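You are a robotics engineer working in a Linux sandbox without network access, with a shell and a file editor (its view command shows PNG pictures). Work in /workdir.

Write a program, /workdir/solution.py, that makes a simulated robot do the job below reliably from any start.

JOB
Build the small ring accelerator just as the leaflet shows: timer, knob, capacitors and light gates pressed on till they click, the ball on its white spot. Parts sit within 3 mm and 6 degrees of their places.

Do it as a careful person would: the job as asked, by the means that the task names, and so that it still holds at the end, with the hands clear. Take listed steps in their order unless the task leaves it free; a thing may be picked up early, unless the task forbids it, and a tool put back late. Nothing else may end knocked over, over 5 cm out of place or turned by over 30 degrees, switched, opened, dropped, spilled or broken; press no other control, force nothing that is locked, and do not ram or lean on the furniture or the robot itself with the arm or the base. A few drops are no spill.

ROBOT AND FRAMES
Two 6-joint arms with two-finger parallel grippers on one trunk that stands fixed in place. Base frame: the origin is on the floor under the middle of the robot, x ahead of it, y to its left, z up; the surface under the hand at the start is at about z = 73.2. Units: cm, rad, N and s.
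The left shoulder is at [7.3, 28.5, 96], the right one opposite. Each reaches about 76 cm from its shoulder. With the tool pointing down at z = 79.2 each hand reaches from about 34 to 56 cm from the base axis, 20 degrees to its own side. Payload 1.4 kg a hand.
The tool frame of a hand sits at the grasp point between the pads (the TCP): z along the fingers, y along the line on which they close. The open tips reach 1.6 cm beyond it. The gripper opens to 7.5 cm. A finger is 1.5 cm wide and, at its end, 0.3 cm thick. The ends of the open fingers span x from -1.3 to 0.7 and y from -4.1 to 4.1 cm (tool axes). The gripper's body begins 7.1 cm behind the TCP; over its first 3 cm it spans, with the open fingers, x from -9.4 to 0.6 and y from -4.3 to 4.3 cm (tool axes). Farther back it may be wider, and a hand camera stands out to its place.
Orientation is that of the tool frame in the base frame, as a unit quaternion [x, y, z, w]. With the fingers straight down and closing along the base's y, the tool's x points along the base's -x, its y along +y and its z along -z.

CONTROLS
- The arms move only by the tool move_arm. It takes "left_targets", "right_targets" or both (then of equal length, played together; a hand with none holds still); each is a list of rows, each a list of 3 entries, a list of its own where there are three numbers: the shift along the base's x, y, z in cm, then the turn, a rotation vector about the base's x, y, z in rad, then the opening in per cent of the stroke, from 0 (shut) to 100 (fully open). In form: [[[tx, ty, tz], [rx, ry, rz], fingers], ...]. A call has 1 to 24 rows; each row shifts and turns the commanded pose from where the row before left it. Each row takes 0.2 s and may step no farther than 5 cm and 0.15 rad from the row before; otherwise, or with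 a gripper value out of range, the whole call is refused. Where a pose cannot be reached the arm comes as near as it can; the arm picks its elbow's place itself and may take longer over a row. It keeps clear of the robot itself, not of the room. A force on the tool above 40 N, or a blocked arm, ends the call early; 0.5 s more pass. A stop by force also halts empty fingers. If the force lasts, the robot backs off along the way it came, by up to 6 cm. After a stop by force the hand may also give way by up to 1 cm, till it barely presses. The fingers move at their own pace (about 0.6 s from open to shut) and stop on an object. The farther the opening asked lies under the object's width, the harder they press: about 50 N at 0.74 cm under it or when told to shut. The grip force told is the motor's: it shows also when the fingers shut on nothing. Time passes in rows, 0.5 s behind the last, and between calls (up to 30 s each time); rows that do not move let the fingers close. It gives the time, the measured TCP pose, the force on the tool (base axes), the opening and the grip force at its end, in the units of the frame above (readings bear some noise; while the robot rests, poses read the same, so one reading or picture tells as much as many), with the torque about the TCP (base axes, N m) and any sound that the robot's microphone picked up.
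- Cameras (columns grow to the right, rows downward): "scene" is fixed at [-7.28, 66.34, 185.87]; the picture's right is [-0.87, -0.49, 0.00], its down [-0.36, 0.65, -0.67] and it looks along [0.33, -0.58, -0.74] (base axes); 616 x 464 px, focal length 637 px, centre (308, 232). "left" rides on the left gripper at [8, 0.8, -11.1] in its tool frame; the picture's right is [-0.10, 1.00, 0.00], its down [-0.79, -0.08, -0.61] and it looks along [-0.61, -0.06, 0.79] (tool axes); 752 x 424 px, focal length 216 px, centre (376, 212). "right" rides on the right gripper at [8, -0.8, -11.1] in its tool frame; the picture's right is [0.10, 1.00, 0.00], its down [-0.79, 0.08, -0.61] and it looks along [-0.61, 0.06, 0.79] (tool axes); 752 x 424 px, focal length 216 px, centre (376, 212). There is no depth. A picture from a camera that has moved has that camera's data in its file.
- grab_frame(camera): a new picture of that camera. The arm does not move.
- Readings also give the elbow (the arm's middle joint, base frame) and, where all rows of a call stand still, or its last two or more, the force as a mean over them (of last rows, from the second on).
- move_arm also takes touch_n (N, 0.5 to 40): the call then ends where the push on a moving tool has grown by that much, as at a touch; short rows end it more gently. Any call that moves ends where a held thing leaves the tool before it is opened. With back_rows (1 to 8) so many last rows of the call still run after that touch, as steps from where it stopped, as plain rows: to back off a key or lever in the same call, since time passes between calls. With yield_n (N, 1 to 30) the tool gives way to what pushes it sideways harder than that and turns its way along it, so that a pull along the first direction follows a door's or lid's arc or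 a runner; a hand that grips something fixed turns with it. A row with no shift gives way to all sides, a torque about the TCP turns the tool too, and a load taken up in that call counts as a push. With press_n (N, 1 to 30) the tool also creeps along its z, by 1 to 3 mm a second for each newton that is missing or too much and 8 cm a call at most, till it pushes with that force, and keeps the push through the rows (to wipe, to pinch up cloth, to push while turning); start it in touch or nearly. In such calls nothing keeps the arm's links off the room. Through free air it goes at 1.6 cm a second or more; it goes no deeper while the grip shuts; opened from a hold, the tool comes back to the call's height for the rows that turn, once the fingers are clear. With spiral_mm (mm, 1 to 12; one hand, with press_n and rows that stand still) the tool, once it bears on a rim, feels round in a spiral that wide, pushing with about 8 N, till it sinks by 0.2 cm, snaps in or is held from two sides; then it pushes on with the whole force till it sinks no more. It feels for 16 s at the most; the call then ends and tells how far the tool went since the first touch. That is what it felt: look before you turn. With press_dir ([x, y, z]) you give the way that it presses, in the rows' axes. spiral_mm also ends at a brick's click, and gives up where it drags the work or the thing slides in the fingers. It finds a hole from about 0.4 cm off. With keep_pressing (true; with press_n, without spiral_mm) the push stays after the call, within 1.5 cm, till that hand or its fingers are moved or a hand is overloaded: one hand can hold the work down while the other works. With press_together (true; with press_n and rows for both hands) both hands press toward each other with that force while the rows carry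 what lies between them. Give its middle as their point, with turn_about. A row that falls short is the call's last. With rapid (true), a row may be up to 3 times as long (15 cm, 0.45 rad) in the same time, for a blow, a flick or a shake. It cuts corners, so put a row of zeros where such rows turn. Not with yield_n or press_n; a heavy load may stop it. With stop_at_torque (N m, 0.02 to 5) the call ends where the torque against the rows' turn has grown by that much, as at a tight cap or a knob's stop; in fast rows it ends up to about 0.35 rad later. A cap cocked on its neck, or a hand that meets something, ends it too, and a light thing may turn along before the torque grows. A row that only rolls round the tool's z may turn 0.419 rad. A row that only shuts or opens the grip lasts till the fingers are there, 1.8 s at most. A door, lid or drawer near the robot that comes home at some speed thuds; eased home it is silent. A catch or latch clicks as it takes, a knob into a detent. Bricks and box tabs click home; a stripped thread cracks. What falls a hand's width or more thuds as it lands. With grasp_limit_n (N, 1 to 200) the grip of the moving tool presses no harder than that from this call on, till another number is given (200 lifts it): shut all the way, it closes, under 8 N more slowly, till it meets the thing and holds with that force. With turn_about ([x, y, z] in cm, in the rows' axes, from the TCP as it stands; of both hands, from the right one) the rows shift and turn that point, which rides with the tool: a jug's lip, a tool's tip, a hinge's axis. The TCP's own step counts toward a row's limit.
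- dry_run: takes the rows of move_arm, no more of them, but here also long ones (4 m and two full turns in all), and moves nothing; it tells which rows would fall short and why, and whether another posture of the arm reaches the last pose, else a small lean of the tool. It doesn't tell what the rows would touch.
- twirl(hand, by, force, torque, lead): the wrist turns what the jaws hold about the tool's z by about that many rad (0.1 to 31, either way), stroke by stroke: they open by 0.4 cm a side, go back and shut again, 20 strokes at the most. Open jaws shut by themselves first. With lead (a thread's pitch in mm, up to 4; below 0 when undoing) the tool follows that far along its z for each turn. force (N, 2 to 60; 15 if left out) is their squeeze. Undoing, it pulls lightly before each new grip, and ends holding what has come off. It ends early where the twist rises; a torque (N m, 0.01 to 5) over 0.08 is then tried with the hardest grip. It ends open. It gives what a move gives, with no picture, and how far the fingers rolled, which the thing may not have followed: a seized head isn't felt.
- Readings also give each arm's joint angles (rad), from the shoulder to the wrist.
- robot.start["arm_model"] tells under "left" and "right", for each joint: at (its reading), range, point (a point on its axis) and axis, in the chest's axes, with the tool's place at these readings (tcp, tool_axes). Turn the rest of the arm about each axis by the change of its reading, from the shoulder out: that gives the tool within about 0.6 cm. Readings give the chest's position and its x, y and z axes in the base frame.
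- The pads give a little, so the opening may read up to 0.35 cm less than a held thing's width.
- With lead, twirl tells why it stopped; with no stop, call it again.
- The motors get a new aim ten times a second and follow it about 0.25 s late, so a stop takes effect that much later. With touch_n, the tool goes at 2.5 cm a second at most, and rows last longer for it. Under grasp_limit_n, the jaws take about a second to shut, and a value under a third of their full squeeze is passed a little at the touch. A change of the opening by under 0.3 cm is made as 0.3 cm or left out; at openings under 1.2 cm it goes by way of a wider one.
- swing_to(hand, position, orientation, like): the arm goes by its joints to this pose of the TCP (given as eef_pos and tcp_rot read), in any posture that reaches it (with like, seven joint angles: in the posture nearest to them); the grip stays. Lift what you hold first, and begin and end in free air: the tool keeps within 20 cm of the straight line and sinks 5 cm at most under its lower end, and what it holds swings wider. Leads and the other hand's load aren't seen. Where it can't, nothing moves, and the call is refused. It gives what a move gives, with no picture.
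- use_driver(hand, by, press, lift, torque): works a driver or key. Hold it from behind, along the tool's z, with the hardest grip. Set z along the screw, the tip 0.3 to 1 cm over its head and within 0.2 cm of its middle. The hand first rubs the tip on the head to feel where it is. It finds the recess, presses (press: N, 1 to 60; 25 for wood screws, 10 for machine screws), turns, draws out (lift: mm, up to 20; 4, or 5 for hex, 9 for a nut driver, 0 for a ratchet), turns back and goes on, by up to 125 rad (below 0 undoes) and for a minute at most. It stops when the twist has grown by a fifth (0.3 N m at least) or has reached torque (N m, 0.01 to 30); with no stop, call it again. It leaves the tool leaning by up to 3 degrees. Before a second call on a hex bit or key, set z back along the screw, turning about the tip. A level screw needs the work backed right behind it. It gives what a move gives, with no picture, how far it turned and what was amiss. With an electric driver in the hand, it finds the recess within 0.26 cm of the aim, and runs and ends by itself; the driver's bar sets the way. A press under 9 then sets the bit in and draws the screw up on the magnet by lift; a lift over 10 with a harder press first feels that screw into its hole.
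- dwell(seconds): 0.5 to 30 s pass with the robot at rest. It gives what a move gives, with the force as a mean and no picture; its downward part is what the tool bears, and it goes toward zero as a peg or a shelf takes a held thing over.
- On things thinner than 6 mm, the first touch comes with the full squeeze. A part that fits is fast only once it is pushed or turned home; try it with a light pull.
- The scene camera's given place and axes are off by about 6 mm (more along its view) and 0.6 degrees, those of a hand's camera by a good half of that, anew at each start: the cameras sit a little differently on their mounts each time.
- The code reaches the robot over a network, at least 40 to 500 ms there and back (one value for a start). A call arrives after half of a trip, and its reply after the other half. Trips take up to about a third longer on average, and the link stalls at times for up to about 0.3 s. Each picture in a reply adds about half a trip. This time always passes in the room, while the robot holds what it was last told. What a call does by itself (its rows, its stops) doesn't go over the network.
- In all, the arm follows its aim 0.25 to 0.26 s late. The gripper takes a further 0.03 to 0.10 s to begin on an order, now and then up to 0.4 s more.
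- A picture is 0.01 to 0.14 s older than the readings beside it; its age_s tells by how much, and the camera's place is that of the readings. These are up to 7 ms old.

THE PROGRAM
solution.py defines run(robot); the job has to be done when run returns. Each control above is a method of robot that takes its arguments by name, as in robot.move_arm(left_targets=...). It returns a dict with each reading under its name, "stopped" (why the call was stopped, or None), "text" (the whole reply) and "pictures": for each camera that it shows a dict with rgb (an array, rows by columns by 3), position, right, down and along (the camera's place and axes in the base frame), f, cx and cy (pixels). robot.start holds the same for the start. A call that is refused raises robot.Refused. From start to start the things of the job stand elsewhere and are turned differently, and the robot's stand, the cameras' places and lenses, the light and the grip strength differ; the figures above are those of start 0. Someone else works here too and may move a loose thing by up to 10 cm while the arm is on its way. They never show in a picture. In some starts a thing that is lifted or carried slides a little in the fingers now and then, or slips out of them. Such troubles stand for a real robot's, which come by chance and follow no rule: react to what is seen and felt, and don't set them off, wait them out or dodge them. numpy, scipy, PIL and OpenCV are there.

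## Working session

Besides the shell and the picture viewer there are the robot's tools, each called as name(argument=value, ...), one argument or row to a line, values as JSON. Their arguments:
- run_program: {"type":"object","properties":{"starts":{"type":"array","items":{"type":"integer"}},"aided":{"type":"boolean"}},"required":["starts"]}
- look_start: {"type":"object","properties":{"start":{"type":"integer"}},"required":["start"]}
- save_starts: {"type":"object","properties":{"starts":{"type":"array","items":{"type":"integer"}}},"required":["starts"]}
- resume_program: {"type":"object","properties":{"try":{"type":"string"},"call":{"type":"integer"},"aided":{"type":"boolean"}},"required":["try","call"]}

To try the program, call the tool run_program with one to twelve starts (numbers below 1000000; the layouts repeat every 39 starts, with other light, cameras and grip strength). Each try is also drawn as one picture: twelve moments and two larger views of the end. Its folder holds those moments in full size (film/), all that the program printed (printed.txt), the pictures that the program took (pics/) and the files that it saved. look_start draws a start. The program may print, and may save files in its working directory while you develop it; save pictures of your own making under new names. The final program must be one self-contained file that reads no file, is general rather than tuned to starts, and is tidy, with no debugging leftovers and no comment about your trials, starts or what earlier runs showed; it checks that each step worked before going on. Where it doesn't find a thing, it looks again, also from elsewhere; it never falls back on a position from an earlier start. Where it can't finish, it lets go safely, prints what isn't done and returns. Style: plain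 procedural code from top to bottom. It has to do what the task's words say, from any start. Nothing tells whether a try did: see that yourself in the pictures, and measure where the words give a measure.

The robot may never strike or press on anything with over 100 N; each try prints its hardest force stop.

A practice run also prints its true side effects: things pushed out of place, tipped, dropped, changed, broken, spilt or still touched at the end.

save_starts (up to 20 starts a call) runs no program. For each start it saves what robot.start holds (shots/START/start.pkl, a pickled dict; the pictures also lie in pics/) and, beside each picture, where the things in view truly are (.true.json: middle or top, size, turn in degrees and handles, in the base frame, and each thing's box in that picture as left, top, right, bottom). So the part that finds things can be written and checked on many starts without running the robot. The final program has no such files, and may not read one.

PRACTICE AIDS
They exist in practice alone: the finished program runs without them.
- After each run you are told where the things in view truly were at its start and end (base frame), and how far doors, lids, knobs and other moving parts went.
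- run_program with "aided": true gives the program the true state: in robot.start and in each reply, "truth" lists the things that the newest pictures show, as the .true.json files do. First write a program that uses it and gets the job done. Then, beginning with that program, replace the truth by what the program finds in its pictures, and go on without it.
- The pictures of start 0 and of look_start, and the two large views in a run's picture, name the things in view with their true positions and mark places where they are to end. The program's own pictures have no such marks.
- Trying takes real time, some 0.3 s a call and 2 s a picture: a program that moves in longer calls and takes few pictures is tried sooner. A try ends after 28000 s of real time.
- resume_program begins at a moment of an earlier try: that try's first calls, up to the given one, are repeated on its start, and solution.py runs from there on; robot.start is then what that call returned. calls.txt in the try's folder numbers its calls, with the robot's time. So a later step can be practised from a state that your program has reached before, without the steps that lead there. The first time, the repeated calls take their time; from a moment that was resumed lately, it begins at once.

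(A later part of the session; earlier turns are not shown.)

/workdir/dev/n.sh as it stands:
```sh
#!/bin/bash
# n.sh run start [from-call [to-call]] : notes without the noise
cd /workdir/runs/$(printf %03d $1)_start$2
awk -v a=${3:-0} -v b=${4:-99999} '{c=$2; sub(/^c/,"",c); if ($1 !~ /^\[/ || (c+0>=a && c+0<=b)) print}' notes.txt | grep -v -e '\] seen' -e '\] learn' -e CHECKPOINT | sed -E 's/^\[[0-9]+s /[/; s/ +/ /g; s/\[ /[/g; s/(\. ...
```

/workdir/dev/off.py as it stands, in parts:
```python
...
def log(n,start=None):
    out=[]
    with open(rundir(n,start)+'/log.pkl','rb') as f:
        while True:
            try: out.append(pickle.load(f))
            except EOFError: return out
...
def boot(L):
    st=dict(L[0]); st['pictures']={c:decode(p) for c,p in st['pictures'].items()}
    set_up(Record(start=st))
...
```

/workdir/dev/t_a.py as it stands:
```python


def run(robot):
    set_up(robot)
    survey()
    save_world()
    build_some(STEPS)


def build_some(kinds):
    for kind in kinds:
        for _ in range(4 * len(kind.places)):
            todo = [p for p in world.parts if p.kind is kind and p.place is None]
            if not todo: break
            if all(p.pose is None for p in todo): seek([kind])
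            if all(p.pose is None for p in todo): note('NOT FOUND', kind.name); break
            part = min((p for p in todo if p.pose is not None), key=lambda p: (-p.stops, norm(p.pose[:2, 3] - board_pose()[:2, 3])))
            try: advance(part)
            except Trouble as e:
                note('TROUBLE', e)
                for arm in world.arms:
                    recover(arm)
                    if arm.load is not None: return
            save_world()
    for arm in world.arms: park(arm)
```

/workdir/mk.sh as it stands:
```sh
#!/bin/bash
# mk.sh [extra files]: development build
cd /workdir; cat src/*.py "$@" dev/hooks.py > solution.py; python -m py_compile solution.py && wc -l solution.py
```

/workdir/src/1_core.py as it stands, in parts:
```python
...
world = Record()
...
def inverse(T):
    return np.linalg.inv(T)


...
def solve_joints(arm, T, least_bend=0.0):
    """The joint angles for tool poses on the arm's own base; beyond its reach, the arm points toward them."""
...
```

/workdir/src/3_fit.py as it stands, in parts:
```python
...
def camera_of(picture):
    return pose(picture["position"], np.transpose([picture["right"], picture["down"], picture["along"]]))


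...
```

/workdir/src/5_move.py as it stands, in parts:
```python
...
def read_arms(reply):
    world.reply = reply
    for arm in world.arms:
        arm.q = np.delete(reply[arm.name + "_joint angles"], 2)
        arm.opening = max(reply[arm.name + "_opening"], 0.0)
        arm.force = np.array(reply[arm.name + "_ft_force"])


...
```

```bash
cd /workdir; ls runs | head -50; ls runs/010_start7 runs/010_start7/film 2>/dev/null | head -40
```

```text
002_start1
003_start4
004_start4
005_start4
006_start4
007_start0
007_start1
007_start2
007_start3
008_start0
008_start15
008_start16
008_start19
008_start5
008_start6
008_start7
008_start8
009_start7
010_start0
010_start16
010_start6
010_start7
011_start7
runs/010_start7:
calls.txt
cp
film
film.png
log.pkl
notes.txt
pics
printed.txt
show
solution.py

runs/010_start7/film:
00_0s.png
01_6s.png
02_23s.png
03_29s.png
04_39s.png
05_51s.png
06_58s.png
07_68s.png
08_74s.png
09_84s.png
10_122s.png
11_122s.png
```

View /workdir/start0/pics/000_scene.png

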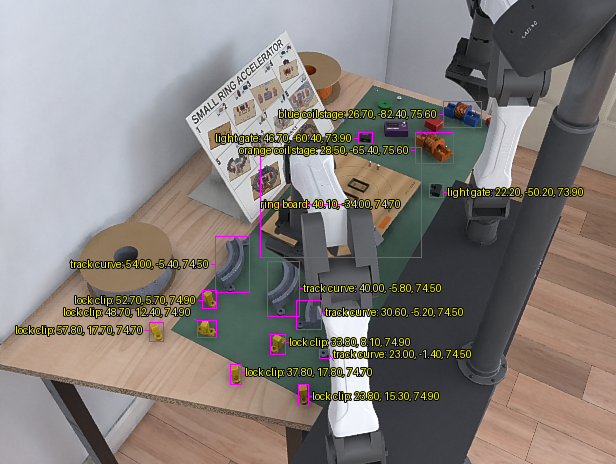

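```bash
cd /workdir && for s in 0 6 7 16; do echo == $s; grep -e MOVE -e TROUBLE -e END -e check -e 'held at' -e pressed -e stuck runs/010_start$s/notes.txt | grep -v recheck | sed -E 's/ +/ /g; s/\[ /[/g; s/(\.[0-9])[0-9]+/\1/g' | cut -c1-130 | awk '/MOVE knob|MOVE light|TROUBLE|END|stuck/' | head -24; done
```

```text
== 0
[257s c95 p32] TROUBLE no free way leads there
[258s c95 p32] TROUBLE in recovery no free way leads there
[258s c95 p32] END cpu 20.5
== 6
[383s c155 p39] stuck [-1.2 0.1 -4.1 -0.8 0.3 0.2]
[411s c169 p41] stuck [-1.4 -0.4 -4.5 -0.4 0.4 0.2]
[629s c268 p54] stuck [-1.3 0.4 -4.2 0.0 0.4 -0.0]
[670s c289 p56] MOVE knob right [54.2 -6.3 74.0] 1.9 1.0 to [34.8 -9.1 76.7] True 1.1 [0.1 -0.1 -0.9]
[677s c291 p57] END cpu 27.5
== 7
[176s c55 p25] TROUBLE no free way leads there
[176s c55 p25] TROUBLE no free way leads there
[180s c55 p25] TROUBLE no free way leads there
[183s c55 p25] TROUBLE no free way leads there
[186s c55 p25] TROUBLE no free way leads there
[189s c55 p25] TROUBLE no free way leads there
[193s c55 p25] TROUBLE no free way leads there
[196s c55 p25] TROUBLE no free way leads there
[199s c55 p25] TROUBLE no free way leads there
[203s c55 p25] TROUBLE no free way leads there
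[203s c55 p25] MOVE knob right [46.5 -45.7 74.0] 1.9 1.0 to [41. -25.6 76.7] True 0.9 [0. -0. -1.]
[203s c55 p25] TROUBLE no free way leads there
[203s c55 p25] MOVE knob right [46.5 -45.7 74.0] 1.9 1.0 to [41. -25.6 76.7] True 0.9 [0. -0. -1.]
[203s c55 p25] TROUBLE no free way leads there
[203s c55 p25] MOVE knob right [46.5 -45.7 74.0] 1.9 1.0 to [41. -25.6 76.7] True 1.5 [0. -0. -1.]
[203s c55 p25] TROUBLE no free way leads there
[203s c55 p25] MOVE knob right [46.5 -45.7 74.0] 1.9 1.0 to [41. -25.6 76.7] True 1.5 [0. -0. -1.]
[203s c55 p25] TROUBLE no free way leads there
[204s c55 p25] TROUBLE no free way leads there
[204s c55 p25] TROUBLE no free way leads there
[204s c55 p25] TROUBLE no free way leads there
[204s c55 p25] TROUBLE no free way leads there
[204s c55 p25] TROUBLE no free way leads there
[204s c55 p25] TROUBLE no free way leads there
== 16
[273s c89 p30] TROUBLE the part is not between the fingers
[296s c98 p32] TROUBLE the part is not between the fingers
[318s c108 p34] TROUBLE the part is not between the fingers
[339s c117 p36] TROUBLE the part is not between the fingers
[362s c126 p38] TROUBLE the part is not between the fingers
[386s c135 p40] TROUBLE the part is not between the fingers
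[409s c144 p42] TROUBLE the part is not between the fingers
[432s c153 p44] TROUBLE the part is not between the fingers
[437s c156 p44] MOVE knob left [27.5 -21.2 74.0] 1.9 1.0 to [46.4 6.1 76.7] True 1.1 [-0.1 -0.1 -0.9]
[459s c160 p45] MOVE knob right [27.6 -21.4 74.0] 1.9 1.0 to [46.4 6.1 76.7] True 1.1 [-0.0 -0.1 -0.9]
[486s c168 p47] TROUBLE the part is not between the fingers
[492s c171 p47] MOVE knob right [27.4 -21.2 74.0] 1.9 1.0 to [46.4 6.1 76.7] True 1.1 [-0.0 -0.1 -0.9]
[504s c177 p49] TROUBLE the part is not between the fingers
[508s c180 p49] MOVE knob left [27.4 -21.3 74.0] 1.9 1.0 to [46.4 6.1 76.7] True 1.5 [-0.1 -0.1 -0.9]
[604s c213 p54] TROUBLE the fingers have met something
[898s c330 p72] stuck [-3.1 1.6 -25.9 -0.5 0.9 0.1]
[960s c351 p74] stuck [-3.7 0.3 -25.3 -0.3 0.7 0.0]
[1004s c365 p76] stuck [-3.2 1.0 -25.6 -0.3 0.8 0.0]
[1063s c385 p78] stuck [-3.7 0.3 -25.6 -0.0 0.9 -0.2]
[1116s c401 p80] stuck [-3.5 0.6 -24.7 -0.0 1.1 -0.2]
[1123s c403 p80] TROUBLE the part does not go onto its place
[1266s c452 p86] stuck [-0.4 -0.7 -18.2 0.2 0.6 0.0]
[1306s c470 p88] stuck [0.6 -0.1 -19.1 0.3 0.1 0.2]
[1357s c493 p90] stuck [-0.3 1.1 -19.4 0.0 0.2 -0.2]
```

```bash
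cd /workdir && dev/n.sh 10 6 50 205 | cut -c1-120 | head -150
```

```text
[c50 p23] MOVE timer right [44.9 -40.1 74.2] 4.0 1.0 to [35.0 -7.2 74.2 ] True 0.8 [0.0 0. -1. ]
[c52 p24] recheck orange coil False 0.6 0.8 [4.2 2.2 1.3 -0.1 -0.3 5.7]
[c52 p24] recheck capacitor False 0.8 1.1 [-0.2 1.0 1.2 -0.7 0.2 0.6]
[c52 p24] recheck timer True 0.8 1.1 [0.5 -0.3 -0.1 -0.2 0.5 0.1]
[c52 p24] lower [1.9 -0.9 -52.1 -0.3 0.7 0.1] lag [0. 0. 0.] [0.1 -0.2 0.3]
[c53 p24] lower [-0.3 0.5 -22.6 -0.2 -0.0 -0.0] lag [-0.3 0.5 -1.7] [-0.1 0.4 2.2]
[c54 p24] lower [-0.8 0.4 -9.5 0.1 0.2 0.0] lag [-1.2 0.9 -2.2] [-0.2 -0.2 -0.7]
[c56 p25] at grasp 0.8 0.8 [0.4 0.2 -0.2 0.2 -0.2 -0.1]
[c57 p25] shut 3.9 49.5 [-0.0 0.6 0.9 0.1 -0.3 0.1] [0. 0. -0. -0. -0. 0.]
[c59 p26] in hand 0.7 121.0 121.3 [0.6 0.5 -0.0 0.4 -0.2 -0.1] [0.9 0.4 -0.3 0.4 -0.1 -0.1]
[c59 p26] settle [4.9 -1.7 -1.9 -0.4 -0.0 -0.4]
[c60 p26] lower [0.2 0.6 -18.3 -0.1 -0.0 0.1 ] lag [0. 0. 0.] [-0.6 -1. 0.8]
[c61 p26] lower [-0.4 0.9 -13.5 0.2 -0.1 0.2] lag [-0.4 0.9 -0.3 ] [0. -0.2 -0.1]
[c63 p27] in hand 0.7 121.4 127.2 [0.2 1.1 -0.9 -0.9 -1.7 -0.2 ] [0.7 0.9 -1.8 -0.4 -1.5 -0.2]
[c63 p27] settle [-2.0 -0.4 -3.9 -1.7 -1.1 -0.0]
[c64 p27] settle [-0.6 0.6 -0.1 -0.2 0.0 -0.0]
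[c65 p27] lower [0.1 0.0 -9.3 -0.1 0.0 0.0] lag [0. 0. 0.] [-0.1 -0.3 -0.3]
[c66 p27] lower [1.0 0.9 -6.3 0.3 -0.5 0.0] lag [1.1 0.9 0.4] [-0.6 -0.9 0.6]
[c67 p27] lower [0.9 0.2 -3.7 0.1 -0.0 0.0] lag [2.0 1.2 0.4] [0.2 0.8 1.1]
[c68 p27] lower [1.5 -0.1 -1.8 0.1 -0.2 0. ] lag [3.6 1.1 -0.1] [-0.8 0.2 0.7]
[c69 p27] lower [0.9 -0.1 -1.7 0.0 -0.1 0.0] lag [2.9 1.1 -5.0] [-1.5 -0.4 1.8]
[c70 p27] held at [0.6 -0.4 -1.6 -0.0 -0.0 0.1] False
[c70 p27] press [0.6 -0.4 -1.6 -0.0 -0.0 0.1] lag [0.5 -0.3 -10.4] [-1.4 -1.1 5.3]
[c71 p27] press [0.0 0.0 -0.8 0.3 0.1 -0.0] lag [0.5 -0.1 -15.7 ] [-4.2 -3.2 10.3]
[c72 p27] press [0.1 -0.0 -0.8 0.2 0.1 -0.0] lag [0.6 -0.1 -21.7] [-2.6 -0.8 12.8]
[c73 p27] press [0.1 -0.0 -0.8 0.2 0.1 -0.0] lag [0.7 -0.1 -27.7] [-2.4 -0.2 13.3]
[c74 p27] press [0.6 0.0 0.2 -0.0 -0.3 0.0] lag [1.3 -0.0 -32.8] [-2.5 -1.7 17.8]
[c75 p27] press [0.0 -0.1 0.1 0.0 -0.2 0.0] lag [1.3 -0.0 -38.9] [-2.6 -1. 21.1]
[c76 p27] TEXT ['heard: snap']
[c76 p27] pressed True [0.7 -0.3 1.3 0.1 -0.2 0.0] [-2.8 -2.2 22.4]
[c79 p27] rise [0.7 1.1 -0.9 0.1 -0.2 0.0] lag [0.7 1.1 4.0] [1.3 1.7 -1.8]
[c80 p27] rise [0.1 0.4 -11.9 -0.1 0.2 -0.1] lag [0.9 1.5 4.0] [-2. -2.9 0.8]
[c81 p27] rise [-0.6 -0.8 -41.4 -0.1 0.1 -0.1] lag [0.2 0.7 2.6] [-1.1 -0.4 -0.1]
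[c82 p28] check 0.8 [-0.2 -0.1 -0.0 -0.3 -0.0 0.2]
[c82 p28] MOVE capacitor right [41.7 -30.6 74.0] 4.0 1.0 to [36.9 -51.6 74.3 ] False 7.6 [0. -0.0 -1. ]
[c84 p29] recheck light gate False 0.7 0.9 [-0.6 -0.3 0.1 -0.0 0.1 -0.8]
[c84 p29] recheck capacitor True 0.9 1.2 [-0.3 -0.9 -0.3 0.8 -0.6 -0.4]
[c84 p29] lower [-2.3 -1. -48.5 0.8 -0.7 -0.4] lag [0. 0. 0.] [-0.6 -0.1 -0.3]
[c85 p29] lower [-0.2 -1.2 -22.2 -0.1 0.4 -0.0] lag [-0.3 -1.2 -2.7] [0.1 -0.6 0.4]
[c86 p29] lower [-0.0 -0.0 -9.4 0.0 0.1 -0.1] lag [-0.3 -1.3 -3.2] [-0.3 0.6 1. ]
[c88 p30] at grasp 0.8 0.9 [0.9 -0.9 -0.9 0.2 -0.6 0.2]
[c88 p30] settle [2.2 -1.4 -2.5 0.2 -0.9 0.5]
[c90 p30] shut 3.9 50.3 [-2.0 -1.7 2.1 -0.0 -0.9 -0.5] [0.1 0.2 0.0 0.1 -0.1 0.0]
[c92 p31] in hand 0.8 70.3 71.5 [-0.5 0.5 -0.7 0.6 -0.5 0.3] [-0.4 0.5 -0.9 0.7 -0.5 0.4]
[c92 p31] lower [0.2 -2.7 -27.3 0.3 0.5 0.1] lag [0. 0. 0.] [-0.4 0. 1.2]
[c93 p31] lower [1.7 -0.3 -11.5 -0.0 -0.2 0.2] lag [1.7 -0.3 2.9] [-2.3 1.5 0. ]
[c94 p31] lower [-0.6 1.3 -6.8 -0.2 0.2 -0.3] lag [0. 0. 0.] [-0.5 0.6 -0.9]
[c95 p31] lower [-0.5 1.3 -4.4 0.3 0.0 0.2] lag [-0.5 1.3 -0.6 ] [-0.9 -0.2 1.1]
[c96 p31] lower [-0.2 0.1 -2.5 -0.0 0.1 -0.1] lag [-0.8 1.5 -1.6] [0.9 -0.1 0.5]
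[c97 p31] lower [0.4 -0.4 1.6 0.1 -0.0 -0.2] lag [-0.3 1.1 -0.4] [-1.3 1.1 1. ]
[c98 p31] lower [0.6 0.3 2.8 0.1 0.0 -0.0] lag [-0.2 1.8 -5.3] [-1.2 0.9 1.9]
[c100 p31] set down [0.5 0.7 2.3 0.2 -0.0 -0.0]
[c102 p31] rise [1.9 -1.6 -0.2 -0.3 -0.5 -0.0] lag [2.0 -1.6 4.6] [-0.1 0.5 -0.6]
[c103 p31] rise [0.2 0.9 -11.3 -0.1 -0.2 -0. ] lag [2.2 -0.7 5.2] [-0.3 1.7 -0.3]
[c104 p31] rise [-1.3 0.0 -40.8 0.1 0.2 -0.1] lag [0.8 -0.6 4.4] [0.5 -0.6 0. ]
[c104 p31] MOVE capacitor right [35.4 -52.5 74.3 ] 4.0 1.0 to [44.7 -42.5 73.2] False 5.3 [0.5 0.3 -0.7]
[c107 p32] recheck orange coil False 0.7 1.0 [4.6 2.5 3.3 -0.1 0.1 5.5]
[c107 p32] recheck capacitor False 0.9 1.2 [2.4 0.0 1.4 0.5 1.3 -0.2]
[c107 p32] recheck green disc False 0.9 1.1 [3.8 0.1 0.0 -0.0 -0.2 -11. ]
[c107 p32] recheck capacitor True 0.9 1.2 [0.4 0.5 -0.8 0. 0.0 0.0]
[c107 p32] lower [0.7 0.2 -53.5 -0.1 -0.3 0. ] lag [0. 0. 0.] [-0.5 0.6 1.4]
[c108 p32] lower [0.0 0.5 -22.3 -0.0 0. 0.1] lag [0.0 0.5 -0.9] [-0.3 0.5 1. ]
[c109 p32] lower [0.2 -0.2 -7.6 -0.3 -0.1 0.1] lag [0.2 0.3 0.3] [0.2 0.4 1.1]
[c111 p33] at grasp 0.8 0.9 [1.0 0.5 -2.8 0.0 0.1 0.0]
[c111 p33] settle [0.4 1.8 -4.1 0.3 0.2 0.1]
[c113 p33] shut 3.9 50.6 [-1.6 -1.5 4.0 0.4 0.0 0.1] [-0.0 0.7 0.0 0.3 0.2 -0.1]
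[c116 p34] in hand 0.6 42.7 55.1 [-0.4 0.5 0.4 -0.4 -0.6 -0.2] [-1.8 0.4 0.1 -0.0 -7.0 -0.1]
[c116 p34] lower [1.7 -1.1 -21.9 0.3 6.6 -0.6] lag [0. 0. 0.] [0.3 -0.5 -1.1]
[c117 p34] lower [1.2 1.2 -11.2 -0.3 0.1 0.3 ] lag [1.2 1.2 1.1] [-1.3 0.9 -0.7]
[c118 p34] lower [0.7 -1.0 -5.2 -0.2 -0.3 -0.0] lag [0. 0. 0.] [-0.4 -0.1 -1.1]
[c119 p34] lower [-1.1 -0.1 -2.8 0.1 -0.1 -0.0] lag [-1.1 -0.1 -0.6] [-0.2 0.3 -0.1]
[c120 p34] lower [-1.4 0.2 -1.4 0.3 0.1 0.0] lag [-2.6 0.1 -2.3 ] [-0.9 -0.1 0. ]
[c121 p34] lower [-5.6 1.0 -0.5 0.7 1.2 0.0] lag [-7.0 0.9 -7.2] [-1.4 -0.1 2.2]
[c123 p34] set down [-12.6 2.7 -0.1 1.2 3.1 -0.3 ]
[c125 p34] rise [-0.8 0.2 -3.8 0.1 0.1 0.0] lag [-0.8 0.2 1.2 ] [0.3 -0.3 -0.3]
[c126 p34] rise [-0.7 -0.6 -12.4 0.0 0.1 -0.0] lag [-1.5 -0.3 0.7] [0.7 0.2 -2.1]
[c127 p34] rise [1.8 -0.0 -39.2 0.0 -0.0 0.0] lag [0.2 -0.4 1.5] [1. -0.2 -1.4]
[c127 p34] MOVE capacitor right [45.9 -42.7 74.9 ] 2.2 1.0 to [35.5 0.3 74.2 ] True 0.5 [-0. -0. -1.]
[c129 p35] recheck orange coil False 0.6 0.9 [-0.7 -0.5 -2.3 -0.3 -0.2 0.3]
[c129 p35] recheck green disc False 0.9 1.1 [-3.1 -0.6 -0.5 0.2 0.1 -10.9]
[c129 p35] recheck capacitor True 0.8 1.0 [-4.0 -0.2 -1.3 0.1 -0.1 2.3]
[c129 p35] settle [-7.1 1.1 -0. 0.0 -0.0 2.5]
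[c130 p35] lower [2.6 -0.5 -52.0 -0. -0.4 0.1] lag [0. 0. 0.] [2. -1.3 0.1]
[c131 p35] lower [-2.2 0.3 -25.2 0.2 0.6 -0.2] lag [-2.3 0.3 -4.2] [-0.4 0.1 1. ]
[c132 p35] lower [0.8 -0.3 -10.3 0.0 -0.2 -0.1] lag [-1.5 -0.0 -4.5] [1. -1.5 0.4]
[c133 p35] lower [-0.1 -0.3 -1.5 -0.0 -0.1 -0.0] lag [-1.6 -0.4 -3.8 ] [1.2 -0.5 0.1]
[c135 p36] at grasp 0.8 0.8 [-0.2 0.7 -1.2 0.4 -0.0 -1.2 ]
[c136 p36] shut 2.1 50.4 [-0.2 -0.7 0.8 0.3 -0.4 1.2] [0.5 -0.1 -0.1 -0.0 -0.1 -0. ]
[c138 p37] in hand 0.9 62.4 62.9 [0.0 0.3 0.3 0.4 -0.5 0.4] [0.0 0.0 0.5 0.8 -0.5 0.8]
[c138 p37] settle [0.7 -2.4 -0.9 0.3 0.9 0.1]
[c139 p37] lower [0.4 0.8 -18.7 0.2 0.0 0.2] lag [0. 0. 0.] [-2.6 -1.9 -0.1]
[c140 p37] lower [0.3 0.2 -13.3 0.1 -0.0 0.2] lag [0.3 0.2 0.3] [-0.8 -1.1 -0.1]
[c142 p38] in hand 0.9 62.8 62.4 [0.1 0.5 0.2 0.0 -0.5 0.4] [0.1 0.7 0.3 -0.1 -0.5 0.2]
[c142 p38] settle [-0.3 0.3 -2.9 -0.5 0.0 -0.2]
[c143 p38] settle [-0.1 0.6 0.4 0.0 -0.1 0.0]
[c144 p38] settle [0.9 0.1 0.3 0.1 -0.2 0.0]
[c145 p38] settle [-0.6 0.5 1.7 0.0 0.1 0.1]
[c146 p38] settle [-0.6 -0.3 -0.5 0.0 0.1 -0.2]
[c147 p38] lower [0.0 -0.2 -9.3 0.0 0.0 -0.2] lag [0. 0. 0.] [1.5 1.2 -0.7]
[c148 p38] lower [0.2 -1.2 -7.9 -0.2 -0.1 0.0] lag [0.2 -1.2 -1.1] [-1.9 -1.1 0.8]
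[c149 p38] lower [0.2 0.3 -6.7 -0.2 -0.0 0.0] lag [0.4 -0.8 -2.3] [0.3 0.1 -0.9]
[c150 p38] lower [-0.9 -0.8 -5.7 -0.0 0.1 0.1] lag [-0.5 -1.6 -3.8] [0.3 -1.2 0.3]
[c151 p38] lower [-1.2 -1.5 -5.4 -0.4 0.4 -0.1 ] lag [-1.8 -3.1 -5.9] [2.7 1.7 0.8]
[c152 p38] lower [-0.1 -0.4 -4.2 -0.1 0.3 -0.1 ] lag [-2.0 -3.6 -7.1] [-1.7 -1.4 1.8]
[c153 p38] held at [-1.4 0.1 -4.2 -0.3 0.0 0.1] False
[c155 p39] in hand 0.9 59.4 60.9 [-0. 0.8 0.3 -0.3 -0.6 0.5] [-0.1 1.0 0.6 -0.7 -0.6 0.3]
[c155 p39] stuck [-1.2 0.1 -4.1 -0.8 0.3 0.2]
[c156 p39] rise [-0.5 0.6 -2.1 0.0 -0.0 0.1] lag [-0.5 0.5 2.9 ] [0.1 -0.4 -0.9]
[c157 p39] rise [0.3 1.3 -12.2 0.0 -0.3 0.2] lag [-0.1 1.9 2.9] [2.6 1.5 -1.5]
[c157 p39] lower [-0.9 1.5 -16.4 -0.8 -0.0 0.5] lag [0. 0. 0.] [2.6 1.5 -1.5]
[c158 p39] lower [-0.4 -1.0 -17.0 -0.3 0.1 -0.0] lag [-0.5 -1. -5.5 ] [-1.1 -0.7 -0.6]
[c159 p39] lower [-0.2 -1.7 -13.3 -0.1 0.5 0. ] lag [-0.8 -2.7 -6.6] [0.7 -0.3 0.1]
[c161 p40] in hand 0.9 63.2 63.0 [0.1 0.6 0.2 0.0 -0.5 0.4 ] [0.1 0.8 0.3 -0.2 -0.5 0.1]
[c161 p40] settle [1.4 0.0 -0.9 0.6 -0.4 -0.2]
[c162 p40] lower [0.0 0.1 -8.0 0.1 -0.1 -0.2] lag [0. 0. 0.] [0.7 0.8 0. ]
[c163 p40] lower [0.3 0.0 -7.1 0.3 -0.1 0.0] lag [0.3 0.1 -1.6] [-1.2 -2.5 0.9]
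[c164 p40] lower [-1.5 -0.5 -5.4 -0.3 0.3 0.0] lag [-1.2 -0.4 -2.3] [0.7 -0.9 1.2]
[c165 p40] lower [-1.2 -0.4 -5.2 -0.4 0.2 0.0] lag [-2.4 -0.9 -4.5] [0.5 -0.4 0.6]
[c166 p40] lower [-1.0 -1.2 -5.5 -0.2 0.2 -0.0] lag [-3.5 -2.1 -7.3] [0.4 0.2 1.9]
[c167 p40] held at [-1.6 -0.6 -4.5 -0.3 0.2 0.0] False
[c169 p41] in hand 0.9 61.4 62.5 [0.0 0.6 0.2 0.0 -0.6 0.6] [-0.0 0.7 0.5 -0.1 -0.6 0.4]
[c169 p41] stuck [-1.4 -0.4 -4.5 -0.4 0.4 0.2]
[c170 p41] rise [-0.2 0.8 -1.9 0.1 -0.1 0.1] lag [-0.2 0.7 3.0] [-0.9 -0.4 -2. ]
[c171 p41] rise [1.2 2. -10.7 0.3 -0.4 0.1] lag [1.1 2.7 4.1] [0.7 0.3 -0.6]
[c171 p41] lower [-0.1 1.6 -15.3 -0.1 0.0 0.3] lag [0. 0. 0.] [0.7 0.3 -0.6]
[c172 p41] lower [-1.7 -2.2 -17.5 -0.4 0.4 -0.0] lag [-1.7 -2.1 -5.9] [-1.4 -0.6 -0.9]
[c173 p41] lower [-1.7 0.4 -13.0 0.0 0.2 0.0] lag [-3.5 -1.7 -6.4] [2.3 1.9 -0.1]
[c175 p42] in hand 0.9 62.3 62.6 [0.0 0.6 0.2 0.0 -0.6 0.4] [0.0 0.7 0.3 -0.0 -0.6 0.2]
[c175 p42] settle [0.8 0.7 -1.0 0.1 -0.0 -0.0]
[c176 p42] lower [-0.1 0.5 -9.5 -0.1 -0.1 0.1] lag [0. 0. 0.] [-3.5 -2.5 -0.3]
[c177 p42] lower [0.3 0.8 -6.4 0.0 -0.1 0.0] lag [0.3 0.8 0.4] [-1. -0.5 -0.4]
[c178 p42] lower [-1.4 -0.1 -5.6 -0.1 0.2 0.1] lag [-1.1 0.7 -1.1] [-1.6 -2.2 0.6]
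[c179 p42] lower [-0.5 -1.0 -4.7 -0.0 0.3 -0.1 ] lag [-1.7 -0.3 -2.6] [0.5 -0.2 1.7]
[c180 p42] lower [-0.9 -0.3 -4.0 0.1 0.1 0.0] lag [-2.7 -0.5 -4.5] [-0.8 -0.7 2.1]
[c181 p42] lower [-1.1 -0.3 -3.4 -0.3 0.2 0.0] lag [-3.8 -0.9 -6.3] [2.1 -0.5 3.2]
[c182 p42] held at [-0.8 -0.9 -3.5 -0.3 0.4 -0.1] False
[c182 p42] press [-0.8 -0.9 -3.5 -0.3 0.4 -0.1] lag [-5.1 -2.6 -9.3] [2.2 -1.5 4.7]
[c183 p42] press [-0.4 -0.9 -2.5 0.0 -0.2 -0.0] lag [-5.6 -3.5 -14.4] [-0.4 -2.1 5.5]
[c184 p42] press [-0.6 -0.3 -1.1 -0.3 0.1 0.0] lag [-6.3 -3.8 -18.9] [2. -0.3 8.2]
[c185 p42] press [-0.8 -0.5 -1.0 -0.3 0.1 0.0] lag [-7.3 -4.3 -24.8] [0.9 -2.6 9.7]
[c186 p42] press [-0.7 -0.4 -0.5 -0.0 -0.1 0.0] lag [-8.0 -4.6 -30.3] [0.6 -1.6 11.8]
[c187 p42] press [-0.2 -0.4 0.8 -0.0 -0.1 -0.2] lag [-8.3 -5.0 -35. ] [0.6 -1.1 13.1]
[c188 p42] TEXT ['heard: snap']
[c188 p42] pressed True [-0.6 -1.3 2.9 -0.2 -0.0 -0.1] [-0.9 -2.7 15.2]
[c191 p42] rise [0.9 0.8 -1.0 0.1 -0.2 0. ] lag [1.0 0.7 3.9] [1.5 1.3 -1.1]
[c192 p42] rise [1.2 0.8 -9.5 0.4 -0.4 0.0] lag [2.2 1.6 6.2] [0.7 1.3 -0.7]
[c193 p42] rise [-1.1 -1.6 -42.3 -0.3 0.4 -0.3] lag [1.0 -0.0 3.9] [1. 0.5 -1.4]
[c194 p43] check 0.9 [-0.2 0.6 -1.6 -0.1 0.2 0.4]
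[c194 p43] MOVE capacitor right [43.2 -53.3 74.1] 4.0 1.0 to [44.1 -33.6 74.3] False 7.6 [-0. 0. -1.]
[c196 p44] recheck orange coil False 0.6 0.9 [-1.9 0.1 -1.8 0.0 0.2 0.2]
```

```bash
cd /workdir && ./mk.sh dev/t_a.py && cd dev && cat ed.py && cat > t2.py <<'E'
from off import *
S.note=lambda *a:None
for r,s in ((8,7),(8,0),(9,7),(10,6),(10,16)):
    L=log(r,s); boot(L); out=[]; 
    for e in L[1:]:
        if e['call']!='grab_frame': read_arms(e); continue
        c=e['args']['camera']
        if c=='scene': continue
        arm=world.arms[c=='right']
        q=solve_joints(arm, inverse(arm.base) @ camera_of(e['pictures'][c]) @ inverse(arm.stated_mount))
        out.append((abs(q-arm.q).max()*1000,q[2]))
    o=np.array(out); print(r,s,len(o),np.percentile(o[:,0],[50,90]).round(1),[(i+1,round(a,1),round(b,2)) for i,(a,b) in enumerate(out) if a>1.5], 'sim',[e['time_s'] for e in L if 'time_s' in e][-1],len(L))
E
python t2.py
```

```text
2108 solution.py
def sub(f,a,b,n=1):
    f='/workdir/'+f; s=open(f).read(); assert a in s,(f,a); open(f,'w').write(s.replace(a,b) if n==0 else s.replace(a,b,n))
def between(f,a,b,new):
    """replace from the start of a up to (not including) b"""
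    f='/workdir/'+f; s=open(f).read(); i=s.index(a); j=len(s) if b is None else s.index(b,i+1); open(f,'w').write(s[:i]+new+s[j:])
8 7 23 [4.1 9.4] [(1, np.float64(2.3), np.float64(1.95)), (2, np.float64(5.8), np.float64(1.77)), (3, np.float64(7.8), np.float64(2.17)), (4, np.float64(2.6), np.float64(1.46)), (5, np.float64(2.7), np.float64(1.86)), (6, np.float64(2.7), np.float64(2.05)), (7, np.float64(2.8), np.float64(2.45)), (8, np.float64(7.2), np.float64(1.23)), (9, np.float64(10.0), np.float64(0.93)), (10, np.float64(7.5), np.float64(1.25)), (11, np.float64(5.2), np.float64(1.49)), (12, np.float64(14.9), np.float64(0.83)), (13, np.float64(6.0), np.float64(1.86)), (14, np.float64(9.6), np.float64(1.33)), (15, np.float64(4.1), np.float64(0.7)), (16, np.float64(4.8), np.float64(1.75)), (17, np.float64(8.4), np.float64(0.7)), (18, np.float64(2.4), np.float64(1.31)), (19, np.float64(3.0), np.float64(2.18)), (20, np.float64(1.8), np.float64(1.92)), (21, np.float64(1.9), np.float64(0.93)), (22, np.float64(2.7), np.float64(0.66)), (23, np.float64(3.1), np.float64(1.17))] sim 77.2 55
8 0 23 [3.1 9.7] [(1, np.float64(2.7), np.float64(1.95)), (2, np.float64(3.1), np.float64(1.87)), (3, np.float64(5.1), np.float64(2.2)), (4, np.float64(3.6), np.float64(1.21)), (5, np.float64(3.3), np.float64(1.92)), (6, np.float64(2.3), np.float64(2.07)), (7, np.float64(2.2), np.float64(2.57)), (8, np.float64(2.4), np.float64(1.33)), (9, np.float64(22.1), np.float64(0.7)), (10, np.float64(10.4), np.float64(1.28)), (11, np.float64(8.8), np.float64(1.04)), (12, np.float64(9.9), np.float64(1.36)), (13, np.float64(3.3), np.float64(1.34)), (14, np.float64(2.8), np.float64(1.7)), (15, np.float64(2.5), np.float64(1.02)), (16, np.float64(2.6), np.float64(1.25)), (17, np.float64(8.5), np.float64(0.83)), (18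, np.float64(2.2), np.float64(1.1)), (19, np.float64(2.1), np.float64(1.97)), (20, np.float64(1.7), np.float64(1.62)), (21, np.float64(1.9), np.float64(1.27)), (22, np.float64(5.2), np.float64(0.95)), (23, np.float64(7.3), np.float64(1.18))] sim 70.3 54
9 7 29 [4.  8.2] [(1, np.float64(3.4), np.float64(1.95)), (2, np.float64(7.7), np.float64(1.79)), (3, np.float64(7.1), np.float64(2.17)), (4, np.float64(3.6), np.float64(1.46)), (5, np.float64(2.0), np.float64(1.87)), (6, np.float64(1.9), np.float64(2.05)), (7, np.float64(2.6), np.float64(2.45)), (8, np.float64(5.4), np.float64(1.23)), (9, np.float64(28.7), np.float64(0.51)), (10, np.float64(6.1), np.float64(1.14)), (11, np.float64(11.4), np.float64(0.87)), (12, np.float64(6.2), np.float64(1.86)), (13, np.float64(10.1), np.float64(1.0)), (14, np.float64(2.8), np.float64(0.71)), (15, np.float64(4.0), np.float64(1.19)), (16, np.float64(4.2), np.float64(1.73)), (17, np.float64(7.3), np.float64(0.71)), (18, np.float64(2.9), np.float64(1.17)), (19, np.float64(2.1), np.float64(2.18)), (20, np.float64(2.8), np.float64(1.92)), (22, np.float64(1.7), np.float64(0.81)), (23, np.float64(3.2), np.float64(1.16)), (24, np.float64(2.0), np.float64(0.84)), (25, np.float64(2.4), np.float64(0.93)), (26, np.float64(6.6), np.float64(1.91)), (27, np.float64(5.5), np.float64(1.96)), (28, np.float64(5.9), np.float64(1.97)), (29, np.float64(5.7), np.float64(1.98))] sim 136.7 111
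10 6 57 [ 4.3 12.2] [(2, np.float64(4.6), np.float64(1.71)), (3, np.float64(7.6), np.float64(2.09)), (4, np.float64(17.7), np.float64(0.99)), (5, np.float64(5.5), np.float64(1.54)), (6, np.float64(5.3), np.float64(1.93)), (7, np.float64(4.3), np.float64(2.47)), (8, np.float64(3.7), np.float64(0.95)), (9, np.float64(6.1), np.float64(1.01)), (10, np.float64(6.6), np.float64(1.71)), (11, np.float64(5.1), np.float64(2.11)), (12, np.float64(4.6), np.float64(1.35)), (13, np.float64(9.9), np.float64(1.06)), (14, np.float64(11.5), np.float64(1.0)), (15, np.float64(3.7), np.float64(1.7)), (16, np.float64(3.4), np.float64(2.35)), (17, np.float64(3.5), np.float64(1.55)), (18, np.float64(1.9), np.float64(1.58)), (19, np.float64(2.1), np.float64(2.42)), (20, np.float64(1.6), np.float64(2.41)), (21, np.float64(4.0), np.float64(1.53)), (22, np.float64(2.6), np.float64(1.19)), (23, np.float64(4.5), np.float64(2.11)), (24, np.float64(5.5), np.float64(1.7)), (25, np.float64(7.1), np.float64(1.72)), (26, np.float64(9.8), np.float64(1.65)), (27, np.float64(10.4), np.float64(1.63)), (28, np.float64(8.5), np.float64(1.59)), (29, np.float64(2.0), np.float64(1.64)), (30, np.float64(1.6), np.float64(1.71)), (31, np.float64(2.9), np.float64(1.73)), (32, np.float64(13.2), np.float64(2.02)), (33, np.float64(13.6), np.float64(2.02)), (34, np.float64(3.3), np.float64(2.43)), (35, np.float64(5.7), np.float64(1.54)), (36, np.float64(5.4), np.float64(1.66)), (37, np.float64(2.3), np.float64(1.32)), (38, np.float64(4.0), np.float64(1.32)), (39, np.float64(2.7), np.float64(1.33)), (40, np.float64(3.4), np.float64(1.3)), (41, np.float64(2.9), np.float64(1.33)), (42, np.float64(1.6), np.float64(1.31)), (43, np.float64(2.3), np.float64(1.27)), (44, np.float64(3.0), np.float64(1.02)), (45, np.float64(2.7), np.float64(1.18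)), (46, np.float64(9.1), np.float64(1.72)), (47, np.float64(16.7), np.float64(1.33)), (48, np.float64(14.9), np.float64(1.33)), (49, np.float64(9.8), np.float64(1.76)), (50, np.float64(4.3), np.float64(1.29)), (51, np.float64(5.2), np.float64(1.37)), (52, np.float64(1.6), np.float64(1.88)), (53, np.float64(2.2), np.float64(1.9)), (54, np.float64(2.4), np.float64(1.9)), (55, np.float64(1.9), np.float64(1.9)), (56, np.float64(2.0), np.float64(1.87)), (57, np.float64(40.8), np.float64(0.24))] sim 331.3 292
10 16 249 [ 4.3 11.6] [(1, np.float64(3.3), np.float64(1.97)), (2, np.float64(13.9), np.float64(0.52)), (3, np.float64(14.9), np.float64(1.21)), (4, np.float64(5.6), np.float64(1.37)), (5, np.float64(3.6), np.float64(1.94)), (6, np.float64(3.7), np.float64(1.28)), (7, np.float64(18.3), np.float64(0.71)), (8, np.float64(8.8), np.float64(1.34)), (9, np.float64(18.5), np.float64(1.18)), (10, np.float64(11.0), np.float64(1.79)), (11, np.float64(6.1), np.float64(2.03)), (12, np.float64(2.2), np.float64(1.29)), (13, np.float64(2.0), np.float64(0.62)), (14, np.float64(3.5), np.float64(1.16)), (15, np.float64(3.9), np.float64(1.81)), (16, np.float64(3.0), np.float64(2.08)), (17, np.float64(1.7), np.float64(1.62)), (18, np.float64(1.6), np.float64(1.39)), (19, np.float64(2.7), np.float64(1.81)), (20, np.float64(2.6), np.float64(1.99)), (21, np.float64(2.7), np.float64(1.53)), (22, np.float64(3.6), np.float64(1.56)), (23, np.float64(1.8), np.float64(2.01)), (24, np.float64(6.3), np.float64(0.99)), (25, np.float64(5.5), np.float64(1.09)), (26, np.float64(2.6), np.float64(0.67)), (27, np.float64(5.8), np.float64(0.68)), (28, np.float64(3.2), np.float64(0.61)), (29, np.float64(10.5), np.float64(1.6)), (30, np.float64(13.3), np.float64(1.64)), (31, np.float64(11.9), np.float64(1.61)),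 (32, np.float64(9.8), np.float64(1.64)), (33, np.float64(10.7), np.float64(1.61)), (34, np.float64(13.3), np.float64(1.64)), (35, np.float64(11.4), np.float64(1.6)), (36, np.float64(10.2), np.float64(1.63)), (37, np.float64(10.6), np.float64(1.59)), (38, np.float64(13.1), np.float64(1.63)), (39, np.float64(10.5), np.float64(1.6)), (40, np.float64(12.6), np.float64(1.62)), (41, np.float64(10.0), np.float64(1.59)), (42, np.float64(11.1), np.float64(1.62)), (43, np.float64(11.6), np.float64(1.6)), (44, np.float64(10.5), np.float64(1.62)), (45, np.float64(21.0), np.float64(0.41)), (46, np.float64(4.7), np.float64(2.2)), (47, np.float64(4.5), np.float64(2.25)), (48, np.float64(4.4), np.float64(2.15)), (49, np.float64(3.7), np.float64(2.18)), (50, np.float64(10.4), np.float64(0.67)), (51, np.float64(3.8), np.float64(1.54)), (52, np.float64(4.9), np.float64(1.61)), (54, np.float64(2.0), np.float64(0.65)), (55, np.float64(1.8), np.float64(0.64)), (56, np.float64(5.5), np.float64(0.77)), (57, np.float64(2.8), np.float64(1.34)), (58, np.float64(4.0), np.float64(1.34)), (59, np.float64(1.8), np.float64(1.32)), (60, np.float64(1.7), np.float64(1.26)), (61, np.float64(2.4), np.float64(1.33)), (62, np.float64(6.0), np.float64(2.03)), (63, np.float64(4.2), np.float64(1.83)), (64, np.float64(3.9), np.float64(1.91)), (65, np.float64(2.2), np.float64(0.66)), (66, np.float64(5.2), np.float64(0.7)), (67, np.float64(1.7), np.float64(0.62)), (68, np.float64(6.4), np.float64(2.45)), (69, np.float64(5.4), np.float64(2.5)), (70, np.float64(11.3), np.float64(2.08)), (71, np.float64(9.5), np.float64(2.05)), (72, np.float64(11.3), np.float64(2.07)), (73, np.float64(9.9), np.float64(2.07)), (74, np.float64(9.7), np.float64(2.06)), (75, np.float64(9.3), np.float64(2.06)), (76, np.float64(11.5), np.float64(2.07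)), (77, np.float64(9.6), np.float64(2.06)), (78, np.float64(10.1), np.float64(2.07)), (79, np.float64(10.2), np.float64(2.07)), (80, np.float64(9.6), np.float64(2.07)), (81, np.float64(10.8), np.float64(0.62)), (82, np.float64(4.1), np.float64(1.84)), (83, np.float64(3.5), np.float64(1.9)), (84, np.float64(4.9), np.float64(1.58)), (85, np.float64(5.2), np.float64(1.54)), (86, np.float64(5.2), np.float64(1.58)), (87, np.float64(4.2), np.float64(1.56)), (88, np.float64(5.1), np.float64(1.57)), (89, np.float64(4.3), np.float64(1.55)), (90, np.float64(5.1), np.float64(1.57)), (91, np.float64(4.2), np.float64(1.55)), (92, np.float64(5.7), np.float64(1.57)), (93, np.float64(5.9), np.float64(1.56)), (94, np.float64(3.4), np.float64(1.56)), (95, np.float64(4.4), np.float64(1.8)), (96, np.float64(6.3), np.float64(2.01)), (97, np.float64(5.9), np.float64(2.1)), (98, np.float64(6.4), np.float64(1.54)), (99, np.float64(6.2), np.float64(1.5)), (100, np.float64(5.1), np.float64(1.47)), (101, np.float64(7.6), np.float64(1.57)), (102, np.float64(8.3), np.float64(1.59)), (103, np.float64(3.1), np.float64(1.92)), (104, np.float64(2.7), np.float64(1.89)), (105, np.float64(3.5), np.float64(1.88)), (106, np.float64(6.2), np.float64(1.94)), (107, np.float64(6.5), np.float64(1.98)), (108, np.float64(9.2), np.float64(0.64)), (109, np.float64(12.8), np.float64(0.66)), (110, np.float64(13.3), np.float64(0.64)), (111, np.float64(24.6), np.float64(0.73)), (112, np.float64(20.8), np.float64(0.75)), (113, np.float64(3.2), np.float64(0.93)), (114, np.float64(2.9), np.float64(2.3)), (115, np.float64(5.0), np.float64(2.35)), (116, np.float64(4.5), np.float64(0.69)), (117, np.float64(4.4), np.float64(0.73)), (118, np.float64(6.7), np.float64(0.78)), (119, np.float64(7.5), np.float64(0.72)), (120, np.float64(11.2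), np.float64(0.68)), (122, np.float64(2.8), np.float64(1.6)), (124, np.float64(1.8), np.float64(1.75)), (125, np.float64(2.4), np.float64(1.72)), (126, np.float64(11.8), np.float64(1.26)), (127, np.float64(20.4), np.float64(1.35)), (128, np.float64(8.6), np.float64(1.71)), (129, np.float64(8.7), np.float64(1.71)), (130, np.float64(9.2), np.float64(1.67)), (131, np.float64(2.9), np.float64(1.72)), (132, np.float64(3.0), np.float64(1.76)), (133, np.float64(4.1), np.float64(1.51)), (134, np.float64(4.0), np.float64(1.54)), (135, np.float64(7.2), np.float64(1.51)), (136, np.float64(21.3), np.float64(0.52)), (137, np.float64(11.6), np.float64(0.77)), (138, np.float64(12.1), np.float64(0.89)), (139, np.float64(5.7), np.float64(0.64)), (140, np.float64(3.6), np.float64(0.83)), (141, np.float64(7.9), np.float64(0.79)), (142, np.float64(2.2), np.float64(1.37)), (144, np.float64(8.6), np.float64(0.51)), (145, np.float64(2.4), np.float64(0.49)), (146, np.float64(18.9), np.float64(0.47)), (147, np.float64(5.0), np.float64(0.89)), (148, np.float64(3.4), np.float64(1.08)), (149, np.float64(5.1), np.float64(1.94)), (150, np.float64(3.1), np.float64(1.87)), (151, np.float64(2.3), np.float64(1.93)), (152, np.float64(5.1), np.float64(1.99)), (153, np.float64(11.1), np.float64(1.36)), (154, np.float64(9.2), np.float64(1.47)), (155, np.float64(7.7), np.float64(0.71)), (156, np.float64(4.5), np.float64(0.64)), (157, np.float64(4.4), np.float64(0.59)), (158, np.float64(4.9), np.float64(1.42)), (159, np.float64(6.1), np.float64(1.48)), (160, np.float64(10.6), np.float64(2.5)), (161, np.float64(14.2), np.float64(0.69)), (162, np.float64(11.7), np.float64(0.9)), (163, np.float64(1.8), np.float64(0.79)), (164, np.float64(2.8), np.float64(0.67)), (165, np.float64(2.2), np.float64(0.7)), (166, np.float64(2.7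), np.float64(0.57)), (167, np.float64(5.0), np.float64(0.4)), (168, np.float64(8.3), np.float64(0.49)), (169, np.float64(36.8), np.float64(0.71)), (170, np.float64(78.2), np.float64(0.46)), (171, np.float64(49.0), np.float64(0.68)), (172, np.float64(3.1), np.float64(1.0)), (173, np.float64(1.7), np.float64(1.12)), (174, np.float64(1.6), np.float64(1.11)), (176, np.float64(1.7), np.float64(1.36)), (177, np.float64(2.7), np.float64(1.4)), (178, np.float64(5.5), np.float64(1.43)), (179, np.float64(1.8), np.float64(1.39)), (180, np.float64(2.6), np.float64(1.39)), (181, np.float64(2.8), np.float64(1.43)), (185, np.float64(1.6), np.float64(1.92)), (186, np.float64(2.3), np.float64(1.0)), (187, np.float64(3.3), np.float64(0.95)), (188, np.float64(1.7), np.float64(0.99)), (189, np.float64(4.5), np.float64(0.97)), (190, np.float64(1.9), np.float64(1.0)), (191, np.float64(2.8), np.float64(0.96)), (192, np.float64(1.8), np.float64(0.92)), (193, np.float64(3.8), np.float64(0.91)), (194, np.float64(1.9), np.float64(0.97)), (195, np.float64(1.7), np.float64(0.95)), (196, np.float64(2.3), np.float64(0.99)), (198, np.float64(2.0), np.float64(1.86)), (200, np.float64(1.6), np.float64(0.97)), (201, np.float64(3.0), np.float64(1.01)), (202, np.float64(2.4), np.float64(1.03)), (203, np.float64(3.5), np.float64(1.03)), (204, np.float64(1.6), np.float64(1.04)), (205, np.float64(2.3), np.float64(1.02)), (206, np.float64(3.1), np.float64(1.0)), (207, np.float64(2.4), np.float64(0.88)), (208, np.float64(2.9), np.float64(0.88)), (209, np.float64(2.5), np.float64(0.92)), (210, np.float64(3.6), np.float64(0.93)), (211, np.float64(2.2), np.float64(1.83)), (212, np.float64(4.8), np.float64(1.93)), (213, np.float64(4.0), np.float64(2.0)), (214, np.float64(5.3), np.float64(1.07)), (215, np.float64(6.6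), np.float64(1.1)), (216, np.float64(3.7), np.float64(1.14)), (217, np.float64(4.5), np.float64(1.11)), (218, np.float64(4.1), np.float64(1.12)), (219, np.float64(3.9), np.float64(1.1)), (220, np.float64(4.3), np.float64(1.13)), (221, np.float64(4.5), np.float64(1.11)), (222, np.float64(5.2), np.float64(1.11)), (223, np.float64(8.6), np.float64(1.08)), (224, np.float64(3.4), np.float64(1.14)), (225, np.float64(5.7), np.float64(2.0)), (227, np.float64(1.9), np.float64(1.92)), (229, np.float64(3.0), np.float64(1.56)), (230, np.float64(2.2), np.float64(1.86)), (232, np.float64(2.5), np.float64(0.97)), (233, np.float64(1.6), np.float64(1.15)), (234, np.float64(2.3), np.float64(1.2)), (236, np.float64(1.6), np.float64(1.18)), (237, np.float64(1.8), np.float64(1.16)), (239, np.float64(4.0), np.float64(1.16)), (240, np.float64(2.3), np.float64(1.21)), (241, np.float64(1.7), np.float64(1.16)), (242, np.float64(1.6), np.float64(1.2)), (243, np.float64(1.5), np.float64(2.0)), (244, np.float64(10.7), np.float64(1.37)), (245, np.float64(5.8), np.float64(1.17)), (246, np.float64(6.0), np.float64(1.24)), (247, np.float64(2.3), np.float64(0.75)), (248, np.float64(2.0), np.float64(0.76)), (249, np.float64(8.4), np.float64(0.61))] sim 2269.2 1793
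```

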